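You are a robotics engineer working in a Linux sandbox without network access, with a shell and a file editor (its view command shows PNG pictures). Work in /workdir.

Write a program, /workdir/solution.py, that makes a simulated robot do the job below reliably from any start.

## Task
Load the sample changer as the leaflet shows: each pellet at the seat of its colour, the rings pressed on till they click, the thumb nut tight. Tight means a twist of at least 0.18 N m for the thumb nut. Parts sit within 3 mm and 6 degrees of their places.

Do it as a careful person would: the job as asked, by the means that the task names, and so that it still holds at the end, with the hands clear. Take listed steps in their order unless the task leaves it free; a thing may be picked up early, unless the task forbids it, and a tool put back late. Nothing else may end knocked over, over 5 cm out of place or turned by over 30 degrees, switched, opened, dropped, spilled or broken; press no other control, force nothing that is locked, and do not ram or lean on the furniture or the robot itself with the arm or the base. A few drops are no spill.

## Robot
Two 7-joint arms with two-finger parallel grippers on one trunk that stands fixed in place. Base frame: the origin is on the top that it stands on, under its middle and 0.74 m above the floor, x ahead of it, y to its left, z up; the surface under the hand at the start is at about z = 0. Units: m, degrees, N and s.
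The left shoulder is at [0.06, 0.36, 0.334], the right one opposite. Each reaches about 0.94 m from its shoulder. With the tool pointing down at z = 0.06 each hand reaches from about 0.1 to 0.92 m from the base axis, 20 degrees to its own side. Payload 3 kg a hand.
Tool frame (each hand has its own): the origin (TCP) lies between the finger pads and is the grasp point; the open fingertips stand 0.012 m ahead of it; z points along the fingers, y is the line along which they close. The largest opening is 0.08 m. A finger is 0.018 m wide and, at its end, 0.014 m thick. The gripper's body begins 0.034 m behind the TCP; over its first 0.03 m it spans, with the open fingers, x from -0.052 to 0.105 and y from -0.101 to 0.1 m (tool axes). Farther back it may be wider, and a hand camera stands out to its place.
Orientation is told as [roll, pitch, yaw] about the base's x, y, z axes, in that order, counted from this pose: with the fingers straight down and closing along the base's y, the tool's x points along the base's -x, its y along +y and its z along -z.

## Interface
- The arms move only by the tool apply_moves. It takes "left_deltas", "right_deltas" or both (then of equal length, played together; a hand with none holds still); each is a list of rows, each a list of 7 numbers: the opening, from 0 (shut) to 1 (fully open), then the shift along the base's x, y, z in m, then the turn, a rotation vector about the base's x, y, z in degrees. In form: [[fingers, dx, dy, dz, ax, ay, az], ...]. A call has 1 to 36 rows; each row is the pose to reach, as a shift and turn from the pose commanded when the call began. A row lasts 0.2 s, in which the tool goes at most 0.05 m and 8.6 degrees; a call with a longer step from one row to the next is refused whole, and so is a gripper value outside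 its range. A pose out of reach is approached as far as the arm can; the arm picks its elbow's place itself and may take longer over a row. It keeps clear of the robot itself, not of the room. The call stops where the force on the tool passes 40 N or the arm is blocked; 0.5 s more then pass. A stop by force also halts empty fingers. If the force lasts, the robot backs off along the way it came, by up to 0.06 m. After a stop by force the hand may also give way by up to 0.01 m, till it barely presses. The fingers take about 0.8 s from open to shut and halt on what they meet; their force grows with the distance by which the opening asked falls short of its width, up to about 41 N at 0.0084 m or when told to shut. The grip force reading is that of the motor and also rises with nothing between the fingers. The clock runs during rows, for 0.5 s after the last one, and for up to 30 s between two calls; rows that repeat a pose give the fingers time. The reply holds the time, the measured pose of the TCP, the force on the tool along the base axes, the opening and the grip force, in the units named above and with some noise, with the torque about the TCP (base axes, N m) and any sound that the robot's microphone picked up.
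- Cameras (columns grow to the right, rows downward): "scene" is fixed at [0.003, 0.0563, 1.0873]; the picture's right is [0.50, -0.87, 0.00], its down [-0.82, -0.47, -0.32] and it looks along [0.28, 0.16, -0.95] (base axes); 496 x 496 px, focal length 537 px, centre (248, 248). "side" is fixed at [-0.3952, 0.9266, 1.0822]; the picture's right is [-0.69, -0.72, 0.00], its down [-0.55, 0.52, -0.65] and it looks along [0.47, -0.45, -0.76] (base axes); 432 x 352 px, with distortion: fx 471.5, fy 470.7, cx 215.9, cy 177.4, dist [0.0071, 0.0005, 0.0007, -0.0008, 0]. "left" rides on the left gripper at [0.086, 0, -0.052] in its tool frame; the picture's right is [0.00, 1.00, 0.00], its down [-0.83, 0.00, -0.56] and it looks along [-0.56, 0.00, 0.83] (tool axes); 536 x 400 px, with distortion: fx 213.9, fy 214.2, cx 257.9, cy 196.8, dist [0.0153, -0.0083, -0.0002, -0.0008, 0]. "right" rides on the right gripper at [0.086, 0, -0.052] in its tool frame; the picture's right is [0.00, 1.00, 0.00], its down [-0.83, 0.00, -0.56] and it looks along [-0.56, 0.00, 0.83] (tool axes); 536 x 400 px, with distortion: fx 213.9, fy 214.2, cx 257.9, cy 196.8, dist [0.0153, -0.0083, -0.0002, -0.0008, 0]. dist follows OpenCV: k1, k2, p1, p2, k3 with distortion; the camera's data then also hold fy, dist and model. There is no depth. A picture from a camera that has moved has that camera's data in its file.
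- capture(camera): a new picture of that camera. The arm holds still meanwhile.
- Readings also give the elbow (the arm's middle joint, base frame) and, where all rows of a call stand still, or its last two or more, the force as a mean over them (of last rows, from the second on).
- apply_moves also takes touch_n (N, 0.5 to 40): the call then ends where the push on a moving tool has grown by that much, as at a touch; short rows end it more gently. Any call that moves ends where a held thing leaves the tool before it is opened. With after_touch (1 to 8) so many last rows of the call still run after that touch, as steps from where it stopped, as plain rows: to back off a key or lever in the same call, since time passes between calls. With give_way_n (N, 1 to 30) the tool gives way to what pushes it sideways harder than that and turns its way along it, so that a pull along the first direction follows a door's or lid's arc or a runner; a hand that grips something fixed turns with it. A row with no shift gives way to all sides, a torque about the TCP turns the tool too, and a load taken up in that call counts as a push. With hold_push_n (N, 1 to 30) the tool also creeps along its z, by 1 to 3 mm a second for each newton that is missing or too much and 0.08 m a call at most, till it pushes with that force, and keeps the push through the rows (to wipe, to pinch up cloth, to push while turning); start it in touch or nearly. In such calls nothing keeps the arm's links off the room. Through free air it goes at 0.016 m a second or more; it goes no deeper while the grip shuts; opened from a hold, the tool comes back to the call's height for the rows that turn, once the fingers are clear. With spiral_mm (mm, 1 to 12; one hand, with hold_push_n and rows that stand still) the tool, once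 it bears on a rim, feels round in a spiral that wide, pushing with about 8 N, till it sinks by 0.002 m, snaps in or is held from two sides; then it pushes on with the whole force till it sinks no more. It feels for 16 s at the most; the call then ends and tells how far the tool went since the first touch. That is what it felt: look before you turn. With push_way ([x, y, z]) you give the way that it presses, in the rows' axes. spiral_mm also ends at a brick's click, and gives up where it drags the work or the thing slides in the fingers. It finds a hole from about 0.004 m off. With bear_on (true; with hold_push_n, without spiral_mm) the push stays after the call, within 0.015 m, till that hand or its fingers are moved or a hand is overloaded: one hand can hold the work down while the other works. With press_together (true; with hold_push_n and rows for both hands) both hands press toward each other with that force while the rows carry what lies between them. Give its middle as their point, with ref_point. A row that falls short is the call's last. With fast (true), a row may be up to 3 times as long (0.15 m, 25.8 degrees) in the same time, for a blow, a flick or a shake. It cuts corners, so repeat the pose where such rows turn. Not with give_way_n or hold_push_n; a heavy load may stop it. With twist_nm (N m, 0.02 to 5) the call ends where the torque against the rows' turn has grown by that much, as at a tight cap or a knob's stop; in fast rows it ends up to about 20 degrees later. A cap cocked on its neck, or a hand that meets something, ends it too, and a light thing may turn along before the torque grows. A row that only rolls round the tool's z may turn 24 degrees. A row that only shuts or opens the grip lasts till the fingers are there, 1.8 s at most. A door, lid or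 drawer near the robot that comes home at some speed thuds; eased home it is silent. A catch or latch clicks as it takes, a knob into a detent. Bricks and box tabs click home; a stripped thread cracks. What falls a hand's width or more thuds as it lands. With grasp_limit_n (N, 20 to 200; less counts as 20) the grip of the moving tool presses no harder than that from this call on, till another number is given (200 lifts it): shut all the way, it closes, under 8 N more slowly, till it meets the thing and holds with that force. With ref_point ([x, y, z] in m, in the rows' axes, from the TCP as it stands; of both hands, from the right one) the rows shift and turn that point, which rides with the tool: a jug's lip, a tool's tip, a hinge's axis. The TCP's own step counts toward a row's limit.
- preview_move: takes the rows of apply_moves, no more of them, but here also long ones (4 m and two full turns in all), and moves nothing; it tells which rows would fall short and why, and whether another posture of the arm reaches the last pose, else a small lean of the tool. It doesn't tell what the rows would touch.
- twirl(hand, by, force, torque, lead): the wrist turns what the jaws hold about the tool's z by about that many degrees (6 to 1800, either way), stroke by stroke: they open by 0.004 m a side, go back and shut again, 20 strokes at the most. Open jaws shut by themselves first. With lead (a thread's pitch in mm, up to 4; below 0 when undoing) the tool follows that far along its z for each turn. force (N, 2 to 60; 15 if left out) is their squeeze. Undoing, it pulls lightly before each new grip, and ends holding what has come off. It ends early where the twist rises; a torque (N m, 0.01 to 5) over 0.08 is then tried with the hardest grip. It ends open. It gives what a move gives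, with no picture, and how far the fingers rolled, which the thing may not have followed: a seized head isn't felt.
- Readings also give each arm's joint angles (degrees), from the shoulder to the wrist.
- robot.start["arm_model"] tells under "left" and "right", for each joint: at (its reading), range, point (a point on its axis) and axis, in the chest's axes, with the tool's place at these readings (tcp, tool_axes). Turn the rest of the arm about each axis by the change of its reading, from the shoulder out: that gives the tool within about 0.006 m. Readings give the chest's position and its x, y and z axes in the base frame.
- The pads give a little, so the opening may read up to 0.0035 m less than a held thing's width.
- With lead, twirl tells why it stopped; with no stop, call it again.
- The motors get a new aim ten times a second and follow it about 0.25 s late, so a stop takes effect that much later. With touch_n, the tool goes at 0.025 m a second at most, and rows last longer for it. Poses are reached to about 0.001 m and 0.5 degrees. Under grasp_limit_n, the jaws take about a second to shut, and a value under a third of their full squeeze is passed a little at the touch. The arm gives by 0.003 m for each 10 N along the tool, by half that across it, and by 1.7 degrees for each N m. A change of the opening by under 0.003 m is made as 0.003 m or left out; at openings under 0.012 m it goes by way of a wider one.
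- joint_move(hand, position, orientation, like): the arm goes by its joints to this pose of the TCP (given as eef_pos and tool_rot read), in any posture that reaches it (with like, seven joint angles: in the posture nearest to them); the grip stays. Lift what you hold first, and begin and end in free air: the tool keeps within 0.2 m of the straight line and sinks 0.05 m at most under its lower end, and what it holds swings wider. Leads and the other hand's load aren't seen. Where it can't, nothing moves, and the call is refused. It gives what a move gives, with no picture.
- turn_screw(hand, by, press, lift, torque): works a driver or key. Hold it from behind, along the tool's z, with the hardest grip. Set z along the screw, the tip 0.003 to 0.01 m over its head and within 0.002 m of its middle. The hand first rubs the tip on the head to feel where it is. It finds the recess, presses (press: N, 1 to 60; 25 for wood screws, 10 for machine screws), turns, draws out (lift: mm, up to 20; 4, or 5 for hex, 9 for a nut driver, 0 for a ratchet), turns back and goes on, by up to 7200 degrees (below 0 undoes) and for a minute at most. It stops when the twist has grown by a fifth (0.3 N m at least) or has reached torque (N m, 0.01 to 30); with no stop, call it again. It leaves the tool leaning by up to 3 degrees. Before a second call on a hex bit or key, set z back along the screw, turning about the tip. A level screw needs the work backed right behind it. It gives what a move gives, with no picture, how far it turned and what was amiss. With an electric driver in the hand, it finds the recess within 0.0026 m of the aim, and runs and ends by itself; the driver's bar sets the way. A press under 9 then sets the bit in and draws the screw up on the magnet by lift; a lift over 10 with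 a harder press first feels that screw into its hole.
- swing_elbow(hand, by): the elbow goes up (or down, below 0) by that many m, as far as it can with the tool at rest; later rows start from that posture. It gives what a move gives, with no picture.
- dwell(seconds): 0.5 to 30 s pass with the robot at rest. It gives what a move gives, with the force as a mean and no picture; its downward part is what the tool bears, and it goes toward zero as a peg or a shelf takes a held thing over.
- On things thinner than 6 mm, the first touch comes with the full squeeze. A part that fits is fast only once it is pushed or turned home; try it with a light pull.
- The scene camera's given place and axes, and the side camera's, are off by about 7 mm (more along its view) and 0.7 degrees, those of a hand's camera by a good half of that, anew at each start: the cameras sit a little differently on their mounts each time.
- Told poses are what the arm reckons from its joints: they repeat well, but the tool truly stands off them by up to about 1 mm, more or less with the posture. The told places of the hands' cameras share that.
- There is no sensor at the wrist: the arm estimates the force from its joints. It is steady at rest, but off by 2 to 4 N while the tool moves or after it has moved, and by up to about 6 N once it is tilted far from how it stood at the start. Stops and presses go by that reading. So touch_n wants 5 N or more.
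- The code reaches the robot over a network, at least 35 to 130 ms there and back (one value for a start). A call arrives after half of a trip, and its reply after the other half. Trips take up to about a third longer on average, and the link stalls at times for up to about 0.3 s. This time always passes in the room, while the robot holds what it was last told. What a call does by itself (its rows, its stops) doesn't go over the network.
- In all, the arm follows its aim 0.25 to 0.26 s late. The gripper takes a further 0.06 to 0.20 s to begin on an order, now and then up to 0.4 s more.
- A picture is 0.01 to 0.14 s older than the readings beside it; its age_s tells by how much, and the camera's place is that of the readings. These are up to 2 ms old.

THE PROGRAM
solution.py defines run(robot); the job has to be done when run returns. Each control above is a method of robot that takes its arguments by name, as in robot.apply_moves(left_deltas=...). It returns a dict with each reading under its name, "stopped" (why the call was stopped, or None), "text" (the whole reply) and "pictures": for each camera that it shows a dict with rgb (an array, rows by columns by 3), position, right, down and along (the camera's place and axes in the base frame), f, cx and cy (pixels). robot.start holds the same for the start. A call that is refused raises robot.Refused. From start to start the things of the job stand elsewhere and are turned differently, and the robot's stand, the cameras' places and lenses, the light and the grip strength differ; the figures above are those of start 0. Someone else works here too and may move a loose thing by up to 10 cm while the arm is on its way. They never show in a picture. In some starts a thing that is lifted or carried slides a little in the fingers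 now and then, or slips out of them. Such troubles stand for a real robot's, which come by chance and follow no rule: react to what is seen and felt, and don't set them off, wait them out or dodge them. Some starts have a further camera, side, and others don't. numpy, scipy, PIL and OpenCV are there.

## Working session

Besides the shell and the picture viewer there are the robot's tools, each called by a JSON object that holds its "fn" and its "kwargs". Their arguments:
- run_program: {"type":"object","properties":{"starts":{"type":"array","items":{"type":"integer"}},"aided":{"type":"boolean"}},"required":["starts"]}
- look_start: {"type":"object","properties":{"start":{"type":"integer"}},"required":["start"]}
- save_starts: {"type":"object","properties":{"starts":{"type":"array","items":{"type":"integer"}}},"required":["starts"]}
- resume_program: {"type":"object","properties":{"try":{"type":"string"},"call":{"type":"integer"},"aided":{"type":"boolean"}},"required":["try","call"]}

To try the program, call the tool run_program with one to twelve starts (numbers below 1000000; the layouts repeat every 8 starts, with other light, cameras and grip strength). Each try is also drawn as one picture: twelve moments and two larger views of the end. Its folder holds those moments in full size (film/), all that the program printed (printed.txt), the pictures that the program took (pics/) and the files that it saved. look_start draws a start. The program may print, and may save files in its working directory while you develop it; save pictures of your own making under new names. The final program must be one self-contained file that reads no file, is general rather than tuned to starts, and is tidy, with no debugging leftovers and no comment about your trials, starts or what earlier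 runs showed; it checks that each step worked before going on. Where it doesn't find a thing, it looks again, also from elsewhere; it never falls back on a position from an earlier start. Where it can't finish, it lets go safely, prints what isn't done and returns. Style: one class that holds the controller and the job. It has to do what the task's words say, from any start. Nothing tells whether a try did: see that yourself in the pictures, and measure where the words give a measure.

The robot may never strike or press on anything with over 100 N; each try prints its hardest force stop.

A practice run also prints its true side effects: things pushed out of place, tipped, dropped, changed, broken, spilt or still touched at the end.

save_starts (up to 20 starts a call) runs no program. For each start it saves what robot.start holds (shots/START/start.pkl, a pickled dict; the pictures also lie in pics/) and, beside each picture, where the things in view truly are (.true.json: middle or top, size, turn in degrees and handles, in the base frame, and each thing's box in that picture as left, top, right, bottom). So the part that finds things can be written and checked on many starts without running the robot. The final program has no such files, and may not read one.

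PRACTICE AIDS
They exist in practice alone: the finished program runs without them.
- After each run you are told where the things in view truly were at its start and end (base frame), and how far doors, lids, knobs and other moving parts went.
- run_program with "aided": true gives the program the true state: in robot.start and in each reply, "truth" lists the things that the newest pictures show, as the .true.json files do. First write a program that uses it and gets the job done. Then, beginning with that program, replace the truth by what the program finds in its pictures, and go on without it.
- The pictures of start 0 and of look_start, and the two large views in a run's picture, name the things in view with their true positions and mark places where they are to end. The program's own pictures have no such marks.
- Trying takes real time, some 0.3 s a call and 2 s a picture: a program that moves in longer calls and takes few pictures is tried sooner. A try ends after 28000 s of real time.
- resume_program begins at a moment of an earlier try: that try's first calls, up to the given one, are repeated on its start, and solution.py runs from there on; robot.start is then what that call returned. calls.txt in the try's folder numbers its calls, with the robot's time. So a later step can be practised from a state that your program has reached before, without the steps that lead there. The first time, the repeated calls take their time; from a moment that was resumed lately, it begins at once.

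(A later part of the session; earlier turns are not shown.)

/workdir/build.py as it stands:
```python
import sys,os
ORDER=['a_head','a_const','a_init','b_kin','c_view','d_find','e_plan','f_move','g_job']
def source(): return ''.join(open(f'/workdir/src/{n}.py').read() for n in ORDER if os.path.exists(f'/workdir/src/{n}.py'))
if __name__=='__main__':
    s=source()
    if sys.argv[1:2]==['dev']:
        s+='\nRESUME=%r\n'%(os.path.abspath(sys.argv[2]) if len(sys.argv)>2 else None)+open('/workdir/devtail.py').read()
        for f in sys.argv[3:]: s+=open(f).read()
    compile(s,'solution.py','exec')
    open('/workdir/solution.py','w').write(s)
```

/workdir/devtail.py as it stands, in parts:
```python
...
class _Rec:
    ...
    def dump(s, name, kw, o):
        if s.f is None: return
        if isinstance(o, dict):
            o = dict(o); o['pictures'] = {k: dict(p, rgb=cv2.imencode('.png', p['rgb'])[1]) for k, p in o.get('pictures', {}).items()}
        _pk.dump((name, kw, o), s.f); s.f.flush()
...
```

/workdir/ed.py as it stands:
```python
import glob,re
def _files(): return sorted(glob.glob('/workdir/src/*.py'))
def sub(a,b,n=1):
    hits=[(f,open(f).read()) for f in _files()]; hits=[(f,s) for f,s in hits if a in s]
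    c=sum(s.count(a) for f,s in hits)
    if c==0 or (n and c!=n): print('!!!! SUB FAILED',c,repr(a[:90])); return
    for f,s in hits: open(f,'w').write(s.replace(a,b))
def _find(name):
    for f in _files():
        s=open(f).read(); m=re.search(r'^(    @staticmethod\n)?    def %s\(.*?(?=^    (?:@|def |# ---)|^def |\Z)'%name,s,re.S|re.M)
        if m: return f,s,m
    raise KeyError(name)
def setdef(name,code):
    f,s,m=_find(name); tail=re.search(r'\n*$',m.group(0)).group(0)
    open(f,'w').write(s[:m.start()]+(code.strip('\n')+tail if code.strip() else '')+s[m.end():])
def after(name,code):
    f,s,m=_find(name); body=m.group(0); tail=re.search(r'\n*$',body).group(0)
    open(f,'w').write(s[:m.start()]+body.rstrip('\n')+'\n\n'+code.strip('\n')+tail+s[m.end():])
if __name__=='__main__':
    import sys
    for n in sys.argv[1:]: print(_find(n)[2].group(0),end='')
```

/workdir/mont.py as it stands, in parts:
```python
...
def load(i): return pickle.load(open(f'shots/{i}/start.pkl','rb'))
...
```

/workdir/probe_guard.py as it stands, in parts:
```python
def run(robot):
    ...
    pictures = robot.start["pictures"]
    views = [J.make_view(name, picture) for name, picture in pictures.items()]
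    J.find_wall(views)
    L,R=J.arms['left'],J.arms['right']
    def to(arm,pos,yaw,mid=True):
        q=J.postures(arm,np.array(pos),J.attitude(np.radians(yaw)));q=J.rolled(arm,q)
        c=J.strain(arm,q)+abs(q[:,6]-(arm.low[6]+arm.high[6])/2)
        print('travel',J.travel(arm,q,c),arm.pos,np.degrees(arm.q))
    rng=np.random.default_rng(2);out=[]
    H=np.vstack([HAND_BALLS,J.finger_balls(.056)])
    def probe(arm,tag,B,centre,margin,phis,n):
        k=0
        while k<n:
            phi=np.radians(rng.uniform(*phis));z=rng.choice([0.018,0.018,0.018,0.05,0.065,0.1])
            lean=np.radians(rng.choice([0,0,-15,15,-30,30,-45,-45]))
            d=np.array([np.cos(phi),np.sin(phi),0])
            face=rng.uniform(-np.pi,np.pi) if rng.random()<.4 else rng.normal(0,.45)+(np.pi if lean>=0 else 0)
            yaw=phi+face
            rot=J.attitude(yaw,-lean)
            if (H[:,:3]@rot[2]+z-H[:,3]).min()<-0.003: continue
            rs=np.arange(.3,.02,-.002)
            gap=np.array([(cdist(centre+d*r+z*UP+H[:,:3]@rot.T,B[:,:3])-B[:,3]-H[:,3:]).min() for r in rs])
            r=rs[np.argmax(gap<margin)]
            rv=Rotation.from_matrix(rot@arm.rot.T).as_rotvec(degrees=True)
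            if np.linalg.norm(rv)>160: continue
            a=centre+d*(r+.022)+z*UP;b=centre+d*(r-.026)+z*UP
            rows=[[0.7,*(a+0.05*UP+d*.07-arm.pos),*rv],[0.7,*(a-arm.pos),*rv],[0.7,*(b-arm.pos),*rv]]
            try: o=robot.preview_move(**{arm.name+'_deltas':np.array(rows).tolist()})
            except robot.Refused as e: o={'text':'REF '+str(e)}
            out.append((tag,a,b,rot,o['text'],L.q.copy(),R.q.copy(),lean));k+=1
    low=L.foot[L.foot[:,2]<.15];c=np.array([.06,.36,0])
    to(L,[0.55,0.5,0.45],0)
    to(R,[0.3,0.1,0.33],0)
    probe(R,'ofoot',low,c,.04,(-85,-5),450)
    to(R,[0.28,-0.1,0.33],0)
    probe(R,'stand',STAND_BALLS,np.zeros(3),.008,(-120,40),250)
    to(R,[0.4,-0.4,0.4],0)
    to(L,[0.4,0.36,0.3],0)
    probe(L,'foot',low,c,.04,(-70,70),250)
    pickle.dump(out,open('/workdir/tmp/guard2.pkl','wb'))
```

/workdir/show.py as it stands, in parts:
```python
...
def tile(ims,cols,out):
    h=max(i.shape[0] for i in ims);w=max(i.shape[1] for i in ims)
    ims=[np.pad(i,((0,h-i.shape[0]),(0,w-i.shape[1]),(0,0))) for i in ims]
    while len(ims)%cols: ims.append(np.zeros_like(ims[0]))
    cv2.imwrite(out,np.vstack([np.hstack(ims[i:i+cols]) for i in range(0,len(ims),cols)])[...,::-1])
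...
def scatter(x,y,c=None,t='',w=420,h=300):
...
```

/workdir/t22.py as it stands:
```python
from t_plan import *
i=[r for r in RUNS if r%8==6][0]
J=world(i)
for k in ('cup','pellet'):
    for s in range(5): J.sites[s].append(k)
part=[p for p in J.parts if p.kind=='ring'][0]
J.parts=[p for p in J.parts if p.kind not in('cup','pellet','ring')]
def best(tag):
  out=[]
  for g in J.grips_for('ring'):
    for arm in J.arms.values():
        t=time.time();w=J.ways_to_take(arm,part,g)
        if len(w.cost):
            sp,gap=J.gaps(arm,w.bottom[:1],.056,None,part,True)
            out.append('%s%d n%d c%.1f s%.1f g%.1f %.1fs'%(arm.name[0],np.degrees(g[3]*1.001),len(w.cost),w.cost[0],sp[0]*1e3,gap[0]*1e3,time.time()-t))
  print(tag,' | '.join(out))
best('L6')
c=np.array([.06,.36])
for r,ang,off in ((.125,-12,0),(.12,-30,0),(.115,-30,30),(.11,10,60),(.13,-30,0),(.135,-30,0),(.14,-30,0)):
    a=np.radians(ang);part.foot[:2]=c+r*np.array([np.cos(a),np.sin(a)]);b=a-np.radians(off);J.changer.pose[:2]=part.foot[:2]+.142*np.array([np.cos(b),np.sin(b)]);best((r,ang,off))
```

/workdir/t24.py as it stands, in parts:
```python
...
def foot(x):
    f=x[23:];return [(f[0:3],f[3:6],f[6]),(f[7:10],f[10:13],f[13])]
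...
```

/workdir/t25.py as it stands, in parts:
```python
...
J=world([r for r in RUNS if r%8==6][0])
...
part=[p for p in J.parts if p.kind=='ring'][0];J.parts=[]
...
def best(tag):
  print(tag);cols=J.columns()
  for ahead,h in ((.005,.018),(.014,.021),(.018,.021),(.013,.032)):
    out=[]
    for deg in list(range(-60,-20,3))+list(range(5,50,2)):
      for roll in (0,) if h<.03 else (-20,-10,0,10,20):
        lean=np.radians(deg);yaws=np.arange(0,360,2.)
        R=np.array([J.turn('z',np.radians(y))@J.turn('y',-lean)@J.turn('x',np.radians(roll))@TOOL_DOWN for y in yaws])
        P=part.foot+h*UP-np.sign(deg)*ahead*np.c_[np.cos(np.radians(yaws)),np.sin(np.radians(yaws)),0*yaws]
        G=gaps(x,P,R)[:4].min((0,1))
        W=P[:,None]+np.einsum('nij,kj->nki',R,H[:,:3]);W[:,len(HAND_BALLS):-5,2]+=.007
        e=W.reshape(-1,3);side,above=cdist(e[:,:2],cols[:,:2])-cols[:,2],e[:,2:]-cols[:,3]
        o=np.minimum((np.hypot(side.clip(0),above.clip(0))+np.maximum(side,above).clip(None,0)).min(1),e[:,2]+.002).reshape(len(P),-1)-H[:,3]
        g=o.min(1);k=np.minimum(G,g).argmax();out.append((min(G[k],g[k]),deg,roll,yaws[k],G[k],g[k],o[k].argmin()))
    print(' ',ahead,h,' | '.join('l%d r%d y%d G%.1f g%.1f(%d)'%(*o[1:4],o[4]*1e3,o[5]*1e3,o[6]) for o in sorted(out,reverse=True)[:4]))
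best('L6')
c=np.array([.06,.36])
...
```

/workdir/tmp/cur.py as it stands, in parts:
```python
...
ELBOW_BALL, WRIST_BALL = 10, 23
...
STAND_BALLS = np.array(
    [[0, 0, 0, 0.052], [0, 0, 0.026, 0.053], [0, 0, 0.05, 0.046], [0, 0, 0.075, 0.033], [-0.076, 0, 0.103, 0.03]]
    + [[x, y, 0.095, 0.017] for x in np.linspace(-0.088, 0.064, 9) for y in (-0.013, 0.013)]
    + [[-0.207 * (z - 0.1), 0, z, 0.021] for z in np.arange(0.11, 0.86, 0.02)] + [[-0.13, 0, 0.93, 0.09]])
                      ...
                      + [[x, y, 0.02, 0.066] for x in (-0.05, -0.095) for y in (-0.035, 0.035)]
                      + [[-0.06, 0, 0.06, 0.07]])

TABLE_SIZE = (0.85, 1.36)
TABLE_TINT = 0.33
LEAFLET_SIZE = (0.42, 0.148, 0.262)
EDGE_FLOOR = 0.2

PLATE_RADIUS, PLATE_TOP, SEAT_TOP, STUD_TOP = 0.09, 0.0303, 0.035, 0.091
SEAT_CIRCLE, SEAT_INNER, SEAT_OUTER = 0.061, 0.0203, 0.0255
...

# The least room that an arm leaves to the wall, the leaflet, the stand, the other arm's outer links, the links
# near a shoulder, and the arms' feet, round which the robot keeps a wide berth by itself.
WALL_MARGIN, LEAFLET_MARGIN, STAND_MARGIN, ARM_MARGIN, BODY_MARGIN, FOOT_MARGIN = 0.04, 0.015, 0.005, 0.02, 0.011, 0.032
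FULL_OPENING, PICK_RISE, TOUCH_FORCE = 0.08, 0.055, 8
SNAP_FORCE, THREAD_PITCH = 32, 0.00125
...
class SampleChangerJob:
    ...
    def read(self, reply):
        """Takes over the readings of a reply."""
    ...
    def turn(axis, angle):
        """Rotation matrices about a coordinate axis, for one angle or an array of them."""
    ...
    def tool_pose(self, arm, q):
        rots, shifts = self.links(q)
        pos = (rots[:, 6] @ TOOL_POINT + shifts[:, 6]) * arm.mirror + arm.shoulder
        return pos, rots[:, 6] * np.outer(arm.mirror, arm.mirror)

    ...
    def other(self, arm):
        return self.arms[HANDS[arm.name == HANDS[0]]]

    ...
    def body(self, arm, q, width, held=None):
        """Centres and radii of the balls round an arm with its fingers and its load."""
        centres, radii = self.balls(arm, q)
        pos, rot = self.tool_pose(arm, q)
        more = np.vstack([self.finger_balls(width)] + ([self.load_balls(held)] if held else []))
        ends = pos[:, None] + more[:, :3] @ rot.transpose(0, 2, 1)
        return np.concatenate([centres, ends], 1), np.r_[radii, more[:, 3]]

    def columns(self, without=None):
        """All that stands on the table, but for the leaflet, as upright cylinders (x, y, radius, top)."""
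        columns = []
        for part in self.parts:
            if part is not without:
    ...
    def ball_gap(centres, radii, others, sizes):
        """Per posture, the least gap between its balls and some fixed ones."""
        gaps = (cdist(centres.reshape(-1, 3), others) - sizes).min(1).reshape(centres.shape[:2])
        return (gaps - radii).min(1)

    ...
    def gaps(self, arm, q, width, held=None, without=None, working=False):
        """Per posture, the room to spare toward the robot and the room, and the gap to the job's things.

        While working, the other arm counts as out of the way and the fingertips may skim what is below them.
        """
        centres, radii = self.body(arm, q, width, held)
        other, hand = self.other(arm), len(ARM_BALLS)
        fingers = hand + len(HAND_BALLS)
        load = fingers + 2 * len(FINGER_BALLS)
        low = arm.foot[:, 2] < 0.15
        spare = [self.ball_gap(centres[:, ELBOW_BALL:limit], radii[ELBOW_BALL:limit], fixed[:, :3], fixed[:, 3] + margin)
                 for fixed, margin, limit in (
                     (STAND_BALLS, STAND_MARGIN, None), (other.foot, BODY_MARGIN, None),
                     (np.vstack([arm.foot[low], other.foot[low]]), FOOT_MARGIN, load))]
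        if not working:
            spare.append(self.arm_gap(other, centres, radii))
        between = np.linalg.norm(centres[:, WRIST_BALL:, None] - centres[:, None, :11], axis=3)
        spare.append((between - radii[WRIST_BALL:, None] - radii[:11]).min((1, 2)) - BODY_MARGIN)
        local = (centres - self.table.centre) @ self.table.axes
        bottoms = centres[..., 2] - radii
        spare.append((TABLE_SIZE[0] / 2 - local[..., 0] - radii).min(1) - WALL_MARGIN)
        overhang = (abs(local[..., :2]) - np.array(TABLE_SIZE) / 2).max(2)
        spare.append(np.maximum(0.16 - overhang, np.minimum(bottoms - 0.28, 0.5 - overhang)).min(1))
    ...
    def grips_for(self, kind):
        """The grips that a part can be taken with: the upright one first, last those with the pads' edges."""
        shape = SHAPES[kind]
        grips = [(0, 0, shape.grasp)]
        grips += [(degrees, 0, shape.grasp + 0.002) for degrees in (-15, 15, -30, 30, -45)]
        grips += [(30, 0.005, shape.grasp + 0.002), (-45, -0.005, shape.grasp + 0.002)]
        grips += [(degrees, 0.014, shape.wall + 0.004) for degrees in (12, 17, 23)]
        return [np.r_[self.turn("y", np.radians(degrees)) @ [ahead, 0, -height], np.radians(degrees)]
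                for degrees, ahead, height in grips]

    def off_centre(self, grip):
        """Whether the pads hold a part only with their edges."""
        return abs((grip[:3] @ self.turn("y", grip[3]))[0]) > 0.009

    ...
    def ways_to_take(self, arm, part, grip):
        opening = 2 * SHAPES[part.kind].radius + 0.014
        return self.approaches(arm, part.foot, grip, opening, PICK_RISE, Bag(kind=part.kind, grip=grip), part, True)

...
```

```bash
cd /workdir && export OMP_NUM_THREADS=1 && python - <<'E' > t26.py
s=open('/workdir/t25.py').read()
s=s.replace("((.005,.018),(.014,.021),(.018,.021),(.013,.032))","((.005,.018),(.014,.021))").replace("[:4]))","[:3]))")
s=s[:s.index("best('L6')")]+'''
p0=J.changer.pose.copy();d=p0[:2]-part.foot[:2];d/=np.linalg.norm(d)
for a in (0,-50,50):
    J.changer.pose[:2]=p0[:2]+.04*J.turn('z',np.radians(a))[:2,:2]@d;best(('L6',a))
c=np.array([.06,.36])
for r,ang,off in ((.125,-12,0),(.125,-12,50),(.115,-30,0),(.115,-30,50)):
    a=np.radians(ang);part.foot[:2]=c+r*np.array([np.cos(a),np.sin(a)]);b=a-np.radians(off);J.changer.pose[:2]=part.foot[:2]+.142*np.array([np.cos(a),np.sin(a)])+.04*np.array([np.cos(b),np.sin(b)]);best((r,ang,off))
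J.changer.pose[:2]=[.6,0]
for r in (.105,.115,.125,.135):
    part.foot[:2]=c+r*np.array([np.cos(-.4),np.sin(-.4)]);best(('free',r))
'''
print(s)
E
python t26.py
```

```text
('L6', 0)
  0.005 0.018 l-54 r0 y52 G2.6 g2.3(13) | l-57 r0 y54 G1.8 g3.1(13) | l31 r0 y182 G1.9 g1.6(28)
  0.014 0.021 l-54 r0 y54 G7.3 g9.4(13) | l-57 r0 y54 G9.3 g6.2(3) | l-51 r0 y48 G5.5 g5.2(13)
('L6', -50)
  0.005 0.018 l-57 r0 y50 G6.6 g3.2(3) | l-54 r0 y50 G3.0 g4.0(13) | l-51 r0 y44 G0.4 g0.5(13)
  0.014 0.021 l-54 r0 y50 G8.6 g10.4(13) | l-57 r0 y48 G13.2 g6.2(3) | l-51 r0 y46 G6.0 g6.9(13)
('L6', 50)
  0.005 0.018 l31 r0 y196 G-0.0 g-0.2(6) | l29 r0 y196 G-1.8 g-0.2(6) | l33 r0 y196 G1.7 g-2.2(28)
  0.014 0.021 l25 r0 y198 G2.6 g4.3(12) | l27 r0 y198 G4.4 g2.0(12) | l23 r0 y198 G0.8 g4.5(32)
(0.125, -12, 0)
  0.005 0.018 l31 r0 y204 G-1.5 g-0.7(6) | l33 r0 y130 G-1.5 g-2.2(28) | l29 r0 y204 G-3.2 g-0.6(6)
  0.014 0.021 l31 r0 y208 G5.2 g4.6(28) | l29 r0 y208 G3.6 g5.3(6) | l27 r0 y208 G2.0 g5.6(6)
(0.125, -12, 50)
  0.005 0.018 l31 r0 y200 G-0.6 g1.6(28) | l29 r0 y198 G-1.9 g-1.3(6) | l33 r0 y198 G1.6 g-2.2(28)
  0.014 0.021 l27 r0 y202 G3.7 g4.5(12) | l25 r0 y200 G2.4 g2.9(32) | l29 r0 y202 G5.4 g2.0(12)
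(0.115, -30, 0)
  0.005 0.018 l-51 r0 y352 G-7.5 g-7.1(4) | l35 r0 y182 G-8.3 g-8.1(6) | l-60 r0 y264 G-7.0 g-8.6(21)
  0.014 0.021 l35 r0 y188 G-2.0 g-2.9(28) | l33 r0 y186 G-3.0 g-3.1(6) | l-57 r0 y262 G-4.5 g-4.0(12)
(0.115, -30, 50)
  0.005 0.018 l35 r0 y178 G-7.4 g-7.8(12) | l-60 r0 y38 G-6.8 g-7.8(13) | l-57 r0 y38 G-8.7 g-6.6(13)
  0.014 0.021 l-57 r0 y38 G-1.3 g-2.4(13) | l-54 r0 y36 G-3.8 g-4.3(13) | l31 r0 y180 G-3.0 g-4.5(12)
('free', 0.105)
  0.005 0.018 l-60 r0 y0 G-0.3 g-1.2(3) | l-57 r0 y338 G-4.7 g3.2(3) | l-54 r0 y338 G-10.6 g7.5(3)
  0.014 0.021 l-57 r0 y338 G4.4 g6.2(3) | l-60 r0 y0 G8.4 g1.8(3) | l-54 r0 y338 G-1.5 g10.5(3)
('free', 0.115)
  0.005 0.018 l-57 r0 y0 G4.1 g3.2(3) | l-54 r0 y338 G-0.6 g7.5(3) | l-60 r0 y0 G9.7 g-1.2(3)
  0.014 0.021 l-54 r0 y338 G8.5 g10.5(3) | l-57 r0 y0 G12.7 g6.2(3) | l-51 r0 y338 G2.5 g14.9(3)
('free', 0.125)
  0.005 0.018 l-54 r0 y0 G8.5 g7.5(3) | l-51 r0 y338 G3.4 g11.9(3) | l-57 r0 y0 G14.1 g3.2(3)
  0.014 0.021 l-51 r0 y338 G12.5 g14.9(3) | l-54 r0 y0 G17.1 g10.5(3) | l29 r0 y146 G8.4 g8.4(28)
('free', 0.135)
  0.005 0.018 l-51 r0 y0 G12.8 g11.9(3) | l27 r0 y158 G8.2 g9.2(28) | l-54 r0 y0 G18.4 g7.5(3)
  0.014 0.021 l-48 r0 y338 G16.6 g17.2(22) | l25 r0 y158 G15.2 g15.9(28) | l-51 r0 y0 G21.4 g14.9(3)
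```

```bash
cd /workdir && python - <<'E'
s=open('probe_guard.py').read()
s=s.replace("z=rng.choice([0.018,0.018,0.018,0.05,0.065,0.1])","z=rng.choice([0.018,0.02,0.022,0.03,0.045,0.06])")
s=s.replace("lean=np.radians(rng.choice([0,0,-15,15,-30,30,-45,-45]))","lean=np.radians(rng.uniform(-62,38))")
s=s.replace("if rng.random()<.4 else rng.normal(0,.45)","if rng.random()<.3 else rng.normal(0,.7)")
s=s.replace("(-85,-5),450)","(-80,5),1100)").replace("(-70,70),250)","(-70,70),500)").replace("(-120,40),250)","(-120,40),0)").replace("guard2.pkl","guard3.pkl").replace("default_rng(2)","default_rng(3)")
s=s.replace("    to(R,[0.28,-0.1,0.33],0)\n","    to(R,[0.45,-0.3,0.33],0)\n").replace("    to(R,[0.4,-0.4,0.4],0)\n","")
open('probe_guard.py','w').write(s)
import build
open('solution.py','w').write(build.source()+s)
E
```

```text
(no output)
```

{"fn": "run_program", "kwargs": {"starts": [2]}}

```text
start 2: the program ran to its end; ended at 175 s after 1612 calls; force stops 3, the hardest at 48 N; side effects: none; picture: runs/022_start2/film.png
truly, at the start (base frame, m): sample changer middle [0.345, 0.223, 0.046], turned -144.0 degrees; sample cup middle [0.279, 0.385, 0.01], turned -133.0 degrees; blue pellet middle [0.555, 0.409, 0.012], turned -142.0 degrees; sample cup middle [0.351, 0.442, 0.01], turned -100.0 degrees; red pellet middle [0.685, 0.52, 0.012], turned -142.0 degrees; sample cup middle [0.458, 0.541, 0.01], turned -124.0 degrees; green pellet middle [0.505, 0.38, 0.012], turned -142.0 degrees; sample cup middle [0.469, 0.46, 0.01], turned -114.0 degrees; yellow pellet middle [0.645, 0.479, 0.012], turned -142.0 degrees; sample cup middle [0.548, 0.665, 0.01], turned -141.0 degrees; purple pellet middle [0.595, 0.45, 0.012], turned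 -142.0 degrees; white spacer middle [0.283, 0.095, 0.017], turned -148.0 degrees; dust cover middle [0.176, -0.028, 0.009], turned -135.0 degrees; snap ring middle [0.148, 0.212, 0.008], turned 163.0 degrees; snap ring middle [0.228, 0.133, 0.008], turned 149.0 degrees; snap ring middle [0.096, 0.124, 0.008], turned 114.0 degrees
truly, at the end (base frame, m): sample changer middle [0.345, 0.223, 0.046], turned -144.0 degrees; sample cup middle [0.279, 0.385, 0.01], turned -133.0 degrees; blue pellet middle [0.555, 0.409, 0.012], turned -142.0 degrees; sample cup middle [0.351, 0.442, 0.01], turned -100.0 degrees; red pellet middle [0.685, 0.52, 0.012], turned -142.0 degrees; sample cup middle [0.458, 0.541, 0.01], turned -124.0 degrees; green pellet middle [0.505, 0.38, 0.012], turned -142.0 degrees; sample cup middle [0.469, 0.46, 0.01], turned -114.0 degrees; yellow pellet middle [0.645, 0.479, 0.012], turned -142.0 degrees; sample cup middle [0.548, 0.665, 0.01], turned -141.0 degrees; purple pellet middle [0.595, 0.45, 0.012], turned -142.0 degrees; white spacer middle [0.283, 0.095, 0.017], turned -148.0 degrees; dust cover middle [0.176, -0.028, 0.009], turned -135.0 degrees; snap ring middle [0.148, 0.212, 0.008], turned 163.0 degrees; snap ring middle [0.228, 0.133, 0.008], turned 149.0 degrees; snap ring middle [0.096, 0.124, 0.008], turned 114.0 degrees
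travel True [0.5499 0.4999 0.4503] [-19.1  -9.8   2.9 112.2   0.5  77.3 -46.6]
travel True [0.2998 0.1002 0.3303] [ 53.7  -4.8   8.6 124.4   0.8  60.3 -46.8]
travel False [ 0.4223 -0.2521  0.3394] [ 15.7 -28.5   0.  145.4   1.9  66.3 -48.4]
travel True [0.4    0.3598 0.2996] [  0.4 -35.9  -0.2 157.7  -0.5  58.  -45.6]
```

```bash
cd /workdir && export OMP_NUM_THREADS=1 && python build.py dev && cat > t27.py <<'E'
from lib import *
import re
from show import scatter
D=[]
for f in('guard2','guard3'):
  for tag,a,b,rot,text,lq,rq,lean in pickle.load(open(f'tmp/{f}.pkl','rb')):
    m=re.search(r"fall short: row 3 \(row 3: the arm would meet the robot's body; short by ([\d.]+) m and ([\d.]+)",text)
    if tag=='stand' or not m or float(m[2])>0.3 or float(m[1])>.046: continue
    D.append((b+(a-b)/np.linalg.norm(a-b)*float(m[1])-[.06,.36,0],rot,tag=='foot',lean))
P=np.array([d[0] for d in D]);R=np.array([d[1] for d in D]);own=np.array([d[2] for d in D]);lean=np.degrees([d[3] for d in D])
print(len(D),own.sum())
def segseg(p,q,a,b):
    d1=q-p;d2=b-a;r=p-a;A=(d1*d1).sum(-1)+1e-12;E=(d2*d2).sum(-1)+1e-12;F=(d2*r).sum(-1);C=(d1*r).sum(-1);B=(d1*d2).sum(-1)
    s=((B*F-C*E)/(A*E-B*B+1e-14)).clip(0,1);t=((B*s+F)/E).clip(0,1);s=((B*t-C)/A).clip(0,1)
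    return np.linalg.norm(p+d1*s[...,None]-a-d2*t[...,None],axis=-1)
def gaps(h,f,P,R):
    A=P[:,None]+np.einsum('nij,kj->nki',R,h[:,:3]);B=P[:,None]+np.einsum('nij,kj->nki',R,h[:,3:6])
    return np.stack([segseg(A,B,c[:3],c[3:6])-h[:,6]-c[6] for c in f],2)
h0=np.array([[0,-.07,-.07,0,.07,-.07,.036],[0,-.07,-.11,0,.07,-.11,.03],[-.005,0,-.06,0,0,-.17,.046],[.05,0,-.075,.086,0,-.075,.022],[0,.04,0,0,.045,-.03,.017],[0,-.04,0,0,-.045,-.03,.017]])
f0=np.array([[0,0,.07,-.05,0,.08,.1],[0,0,.13,0,0,.3,.098]])
if __name__=='__main__':
  x0=np.r_[h0.ravel(),f0.ravel()];un=lambda x:(x[:h0.size].reshape(-1,7),x[h0.size:].reshape(-1,7))
  rng=np.random.default_rng(0);best=None
  fn=lambda x:np.r_[gaps(*un(x),P,R).min((1,2))*1e3,(x-x0)*10]
  for it in range(14):
    s=least_squares(fn,(x0 if it<4 else best.x)+rng.normal(0,.008,len(x0))*(it>0),loss='soft_l1',x_scale=.01,max_nfev=40)
    if best is None or s.cost<best.cost: best=s;print(it,round(s.cost),np.percentile(abs(fn(s.x)[:len(P)]),[50,90,99]))
  h,f=un(best.x);print(np.round(h*1e3,1));print(np.round(f*1e3,1));G=gaps(h,f,P,R);k=G.reshape(len(P),-1).argmin(1)
  print(np.bincount(k,minlength=G[0].size).reshape(G[0].shape).tolist());pickle.dump((h,f),open('tmp/ghf.pkl','wb'))
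  r=G.min((1,2))*1e3;phi=np.degrees(np.arctan2(P[:,1],P[:,0]));face=(np.degrees(np.arctan2(-R[:,0,1],R[:,1,1]))-phi+90)%360-90
  tile([scatter(lean,r,k,'lean'),scatter(phi,r,k,'phi'),scatter(face,r,k,'face'),scatter(k,r,own,'k')],2,'tmp/a.png')
E
rm -f tmp/a.png; time python t27.py
```

```text
1379 319
0 1631 [ 1.2035  3.5389 11.5699]
1 1631 [ 1.2152  3.5923 11.6002]
2 1575 [ 1.1612  3.412  11.4278]
10 1571 [ 1.1509  3.4208 11.4221]
[[   0.7  -81.3  -45.6    0.4   81.3  -47.5   27.4]
 [  -6.6  -72.1 -115.2   -1.1   77.2  -96.9   30.1]
 [ -12.2   -0.3  -57.1    2.6   -3.3 -197.4   47.5]
 [  82.9    0.4  -66.2   89.6   -0.9  -75.4   26.6]
 [   0.6   49.6   -1.4   -4.8   58.8  -37.3   22.3]
 [   0.   -47.5   -4.5   -0.6  -41.3  -41.2   25.1]]
[[   5.2   -5.3   76.1  -44.4   10.2   83.    93.2]
 [   5.7   -6.   126.6 -123.3   15.9  168.5   93.6]]
[[317, 50], [11, 122], [203, 86], [31, 432], [70, 7], [42, 8]]
real	1m8.568s
user	1m2.388s
sys	0m6.128s
```

View /workdir/tmp/a.png

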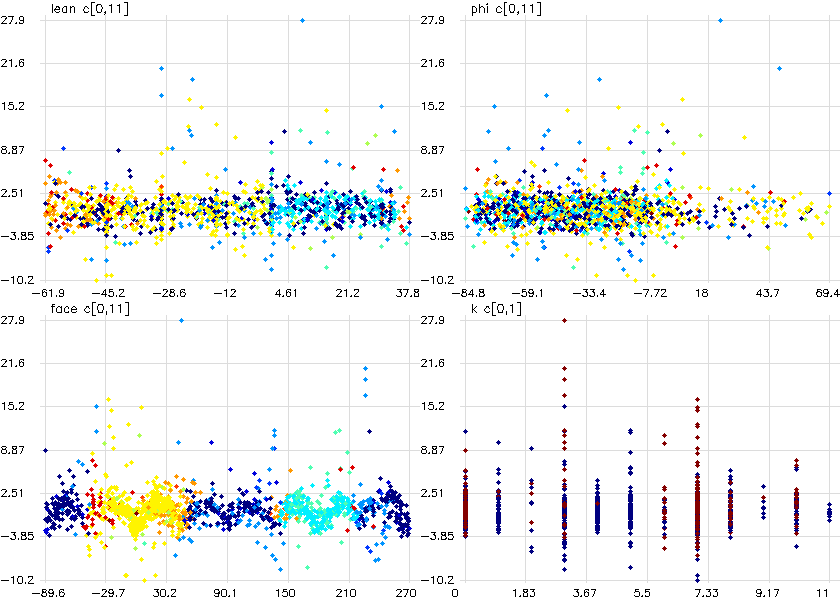

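```bash
cd /workdir && export OMP_NUM_THREADS=1 && cat > t28.py <<'E'
from t27 import *
def model(x):
    H=[[0,y,x[1],x[2]] for y in np.linspace(-x[0],x[0],7)]+[[0,s*x[3],x[4],x[5]] for s in(1,-1)]+[[x[6],0,x[7],x[8]],[x[9],0,-.1,x[8]],[x[10],0,-.15,x[8]],[x[11],0,x[12],x[13]]]+[[0,s*x[14],x[15],x[16]] for s in(1,-1)]
    F=[[x[17],0,x[18],.1],[x[17],0,x[19],.1],[-.05,0,.07,.1],[-.09,0,.05,.1]]
    return np.array(H),np.array(F)
def g(x):
    H,F=model(x);W=P[:,None]+np.einsum('nij,kj->nki',R,H[:,:3])
    return (np.linalg.norm(W[:,:,None]-F[:,:3],axis=3)-F[:,3]-H[:,3,None]).min(2)
x0=np.array([.081,-.046,.027,.074,-.106,.03,-.012,-.057,.047,-.008,-.003,.086,-.07,.027,.048,-.003,.022,.003,.076,.127])
s=least_squares(lambda x:np.r_[g(x).min(1)*1e3,(x-x0)*10],x0,loss='soft_l1',x_scale=.01)
H,F=model(s.x);print(H.round(4),F.round(4));G=g(s.x);r=G.min(1)*1e3;print(np.percentile(r,[2,10,50,80,90,98]),np.bincount(G.argmin(1)))
E
python t28.py
```

```text
1379 319
[[ 0.     -0.0816 -0.0476  0.0272]
 [ 0.     -0.0544 -0.0476  0.0272]
 [ 0.     -0.0272 -0.0476  0.0272]
 [ 0.      0.     -0.0476  0.0272]
 [ 0.      0.0272 -0.0476  0.0272]
 [ 0.      0.0544 -0.0476  0.0272]
 [ 0.      0.0816 -0.0476  0.0272]
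 [ 0.      0.0645 -0.1161  0.0378]
 [ 0.     -0.0645 -0.1161  0.0378]
 [-0.0036  0.     -0.0597  0.0563]
 [ 0.0021  0.     -0.1     0.0563]
 [ 0.0025  0.     -0.15    0.0563]
 [ 0.0879  0.     -0.0726  0.028 ]
 [ 0.      0.0462 -0.0025  0.0237]
 [ 0.     -0.0462 -0.0025  0.0237]] [[-0.0002  0.      0.0759  0.1   ]
 [-0.0002  0.      0.1266  0.1   ]
 [-0.05    0.      0.07    0.1   ]
 [-0.09    0.      0.05    0.1   ]]
[-8.5856 -3.8671  0.0041  1.9962  3.0463  6.8861] [213   0   0   0   0   0 181  51  65 257   1  25 436  94  56]
```

```bash
cd /workdir && export OMP_NUM_THREADS=1 && cat > e8.py <<'E'
from ed import *
sub('''                      + [[-0.06, 0, 0.06, 0.07]])
''','''                      + [[-0.06, 0, 0.06, 0.07]])
# The robot by itself keeps a wider berth: these balls round a hand stay out of those round either arm's foot.
HAND_BERTH = np.array(
    [[0, y, -0.0476, 0.0272] for y in np.linspace(-0.0816, 0.0816, 7)] + [[0.088, 0, -0.0726, 0.028]]
    + [[x, 0, z, 0.0563] for x, z in ((-0.0036, -0.06), (0.002, -0.1), (0.0025, -0.15))]
    + [[0, side * y, z, size] for side in (1, -1) for y, z, size in ((0.0645, -0.116, 0.038), (0.046, -0.0025, 0.024))])
FOOT_BERTH = np.array([[x, 0, z, 0.102] for x, z in ((0, 0.076), (0, 0.127), (-0.05, 0.07), (-0.09, 0.05))])
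''')
sub('''# The least room that an arm leaves to the wall, the leaflet, the stand, the other arm's outer links, the links
# near a shoulder, and the arms' feet, round which the robot keeps a wide berth by itself.
WALL_MARGIN, LEAFLET_MARGIN, STAND_MARGIN, ARM_MARGIN, BODY_MARGIN, FOOT_MARGIN = 0.04, 0.015, 0.005, 0.02, 0.011, 0.032
''','''# The least room that an arm leaves to the wall, the leaflet, the stand, the other arm and the links near a shoulder.
WALL_MARGIN, LEAFLET_MARGIN, STAND_MARGIN, ARM_MARGIN, BODY_MARGIN = 0.04, 0.015, 0.005, 0.02, 0.011
''')
sub('''        low = arm.foot[:, 2] < 0.15
        spare = [self.ball_gap(centres[:, ELBOW_BALL:limit], radii[ELBOW_BALL:limit], fixed[:, :3], fixed[:, 3] + margin)
                 for fixed, margin, limit in (
                     (STAND_BALLS, STAND_MARGIN, None), (other.foot, BODY_MARGIN, None),
                     (np.vstack([arm.foot[low], other.foot[low]]), FOOT_MARGIN, load))]
''','''        pos, rot = self.tool_pose(arm, q)
        berths = np.vstack([FOOT_BERTH + [*each.shoulder[:2], 0, 0] for each in (arm, other)])
        feet = np.vstack([arm.foot[arm.foot[:, 2] < 0.15], other.foot])
        spare = [self.ball_gap(pos[:, None] + HAND_BERTH[:, :3] @ rot.transpose(0, 2, 1), HAND_BERTH[:, 3],
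                               berths[:, :3], berths[:, 3])]
        for fixed, margin, last in ((STAND_BALLS, STAND_MARGIN, None), (feet, BODY_MARGIN, None), (berths, 0, hand)):
            spare.append(self.ball_gap(centres[:, ELBOW_BALL:last], radii[ELBOW_BALL:last],
                                       fixed[:, :3], fixed[:, 3] + margin))
''')
sub('''        grips += [(degrees, 0.014, shape.wall + 0.004) for degrees in (12, 17, 23)]
''','''        grips += [(degrees, 0.0135 * np.sign(degrees), max(shape.wall + 0.002, 0.0165))
                  for degrees in (12, 19, 27, -47, -54)]
''')
E
python e8.py; cat >> t22.py <<'E'
J.changer.pose[:2]=[.296,.249];part.foot[:2]=[.182,.334]
p0=J.changer.pose.copy();d=p0[:2]-part.foot[:2];d/=np.linalg.norm(d)
for a in (0,-50,50):
    J.changer.pose[:2]=p0[:2]+.04*J.turn('z',np.radians(a))[:2,:2]@d;best(('L6',a))
J.changer.pose[:2]=[.6,0]
for r in (.105,.115,.125,.135):
    part.foot[:2]=c+r*np.array([np.cos(-.4),np.sin(-.4)]);best(('free',r))
E
sed -i "s/ %.1fs'%/'%/; s/,time.time()-t))/))/; s/ n%d c/ c/; s/len(w.cost),w.cost\[0\]/w.cost[0]/" t22.py; python t22.py | cut -c1-400
```

```text
L6 
(0.125, -12, 0) 
(0.12, -30, 0) 
(0.115, -30, 30) 
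(0.11, 10, 60) 
(0.13, -30, 0) 
(0.135, -30, 0) r12 c23.2 s-0.8 g-1.7
(0.14, -30, 0) l12 c13.7 s-0.8 g4.2 | r12 c11.1 s-0.1 g3.5 | l19 c19.0 s-1.6 g-0.1 | r19 c24.4 s-1.5 g-1.9
('L6', 0) r30 c16.5 s-2.5 g0.4 | r27 c8.4 s2.7 g6.5
('L6', -50) r27 c13.5 s3.3 g0.1 | l-47 c13.2 s-1.8 g3.8 | l-54 c17.2 s1.5 g-0.4
('L6', 50) r27 c11.1 s-0.8 g6.1
('free', 0.105) 
('free', 0.115) l-54 c6.9 s5.0 g7.8 | r-54 c6.5 s5.3 g6.4
('free', 0.125) r30 c13.1 s-1.6 g1.9 | r27 c7.3 s3.9 g8.3 | l-47 c10.0 s1.1 g14.4 | r-47 c9.2 s1.4 g13.0 | l-54 c1.1 s15.0 g7.8 | r-54 c1.0 s15.1 g6.6
('free', 0.135) r30 c9.5 s3.6 g1.9 | l30 c11.0 s4.4 g3.2 | r30 c6.1 s8.6 g1.9 | l-45 c11.4 s-0.3 g13.1 | r-45 c10.1 s0.2 g12.4 | l12 c13.6 s-2.5 g13.0 | r12 c10.8 s-1.0 g12.4 | l19 c8.1 s4.9 g13.3 | r19 c5.8 s6.2 g12.5 | r27 c1.0 s13.9 g8.3 | l-47 c2.9 s11.1 g14.4 | r-47 c2.2 s11.4 g13.1 | l-54 c0.4 s25.0 g7.7 | r-54 c0.5 s24.9 g6.7
```

```bash
cd /workdir && export OMP_NUM_THREADS=1 && python - <<'E' > t29.py
s=open('/workdir/t22.py').read()
s=s[:s.index('def best')]+'''
G=[g for g in J.grips_for('ring') if J.off_centre(g)][1:]
def best():
    o=[(J.ways_to_take(arm,part,g).cost.min(initial=60),np.degrees(g[3]*1.001)) for g in G for arm in J.arms.values()]
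    return '%.0f(%d)'%min(o)
c=np.array([.06,.36])
for r,ang,off in ((.1247,-12,25),(.12,-30,0),(.115,-30,30)):
  a=np.radians(ang);part.foot[:2]=c+r*np.array([np.cos(a),np.sin(a)]);b=a-np.radians(off);d=np.array([np.cos(b),np.sin(b)]);p0=part.foot[:2]+.142*d
  for dist in (.042,.06,.085):
    o=[]
    for a in (-70,-45,-20,0,20,45,70):
        J.changer.pose[:2]=p0+dist*J.turn('z',np.radians(a))[:2,:2]@d;o.append(best())
    print(r,off,dist,' '.join(o),flush=True)
'''
print(s)
E
time python t29.py
```

```text
0.1247 25 0.042 13(-47) 10(27) 8(27) 8(27) 9(27) 10(27) 13(27)
0.1247 25 0.06 12(27) 8(27) 7(-54) 8(27) 8(27) 10(27) 14(27)
0.1247 25 0.085 4(-54) 1(-54) 1(-54) 1(-54) 1(-54) 2(-54) 13(-47)
0.12 0 0.042 60(-54) 60(-54) 60(-54) 60(-54) 60(-54) 60(-54) 60(-54)
0.12 0 0.06 19(27) 18(27) 60(-54) 60(-54) 60(-54) 14(27) 15(27)
0.12 0 0.085 11(27) 11(27) 3(-54) 3(-54) 4(-54) 6(-54) 11(27)
0.115 30 0.042 60(-54) 60(-54) 60(-54) 60(-54) 60(-54) 60(-54) 60(-54)
0.115 30 0.06 60(-54) 13(-54) 10(-54) 10(-54) 14(-54) 60(-54) 60(-54)
0.115 30 0.085 8(-54) 7(-54) 7(-54) 7(-54) 7(-54) 16(-54) 60(-54)
real	1m17.780s
user	1m16.205s
sys	0m1.548s
```

```bash
cd /workdir && for L in $(grep -l "slipped out" runs/*/log.txt); do echo "## $L"; for n in $(grep -n "slipped out" $L | cut -d: -f1); do sed -n "$((n-4)),$((n))p" $L | cut -c1-250; sed -n "$((n+1)),$((n+40))p" $L | grep -m1 "= choose" | cut -c1-160; done; done
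```

```text
## runs/015_start6/log.txt
   #106 t181 r1.4 apply l n10 g0.67 d[  0.1  -0.3 -28.2] {'touch_n': 8} -> [408.4 556.4  17.8] [ -0.3   0.1 -60.2] F[-1.  -0.9  0.5] w0.0541  
 = fit_part ((view108), cup) -> ([ 0.4084  0.5564 -0.0003], 0.5886) cpu0.0
   #109 t184 r1.5 apply l n1 g0.00 d[0. 0. 0.]  -> [408.4 556.2  17.9] [ -0.3   0.  -60.2] F[-0.9 -1.   0.7] w0.0391  
   #110 t185 r1.1 apply l n4 g0.00 d[ 0.   0.5 55.4]  -> [408.7 557.   72. ] [ -0.1   0.  -60.2] F[-0.3 -0.6 -1.1] w0.0292 STOP stopped in row 4 (left hand): the held thing left the tool; the commanded pose is now the measured one {'stopped in row 4 
! take the cup slipped out of the fingers
 = choose (cup, (0, 1, 2, 4)) -> (left, {kind=cup colour=grey foot=[0.3875 0.3842 0.    ] score=0.155 missed=0 error=0.001961}, 0, 4) cpu0.9
## runs/019_start105/log.txt
   #80 t134 r1.8 apply l n4 g0.00 d[ 0.   0.5 54.3]  -> [  76.3 -121.9   72.9] [  0.2   0.1 134.1] F[ 0.5 -1.4 -1.8] w0.0392  
> place (left)
> make_way (left, arr(2, 7))
   #81 t136 r2.4 joint l dq[0 0 1 0 0 0 0]  -> [ 155.2 -159.2   89.5] [ -4.3  -1.6 153.5] F[ 2.  -0.3  1.2] w0.0000 STOP stopped (left hand): the held thing left the tool; the commanded pose is now the measured one {'stopped (left hand)': 'the held t
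! place the cup slipped out of the fingers
 = choose (cup, (0, 1, 2, 3, 4)) -> (left, {kind=cup colour=grey foot=[ 0.1315 -0.2052  0.    ] score=0.02281 missed=0 error=0.001534}, [ 0.      0.     -0.0185
   #541 t811 r2.9 joint r dq[-2  0  2  0 -2  0  1]  -> [ 730.6 -345.7  126.3] [ 20.5 -25.6  11.4] F[ 2.9  0.6 -1.3] w0.0288  
   #542 t813 r2.1 joint r dq[0 0 0 0 0 0 0]  -> [ 669.  -296.1  162.4] [ 33.7 -25.6 -18.3] F[ 3.6  0.7 -0.7] w0.0288  
   #543 joint_move REFUSED it found no way there; nothing moved
   #544 t816 r2.6 apply r n32 g0.00 d[-151.1   25.3  -10.7]  -> [ 629.5 -285.   162.4] [ 33.3 -22.5 -25.3] F[3.1 0.8 0.2] w0.0000 STOP stopped in row 11 (right hand): the held thing left the tool; the commanded pose is now the measured one {'heard': 
! place the nut slipped out of the fingers
 = choose (nut, (5)) -> (right, {kind=nut colour=black foot=[ 0.684  -0.2318  0.    ] score=0.1217 missed=0 error=0.002644}, [ 0.0092  0.     -0.0163 -0.7854], 
## runs/021_start110/log.txt
   #81 t132 r2.7 apply l n1 g0.00 d[0. 0. 0.]  -> [503.4 666.8  19. ] [ 0.1  0.  60.5] F[0.5 0.9 2.2] w0.0390  
   #82 t133 r2.7 apply l n4 g0.00 d[ 0.1  0.5 54.4]  -> [502.7 667.4  72.9] [ 0.1  0.1 60.5] F[ 0.4  0.4 -1.2] w0.0390  
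> place (left)
   #83 t136 r1.7 joint l dq[ 1  0 -2 -1 -3  1  0]  -> [523.8 564.   87.9] [-12.7   4.7  80.1] F[ 0.2 -0.6  0.5] w0.0000 STOP stopped (left hand): the held thing left the tool; the commanded pose is now the measured one {'stopped (left hand)': 'the he
! place the cup slipped out of the fingers
 = choose (cup, (0, 1, 2, 3, 4)) -> (left, {kind=cup colour=grey foot=[0.4021 0.5533 0.    ] score=0.1937 missed=0 error=0.01109}, [ 0.      0.     -0.0185  0. 
```

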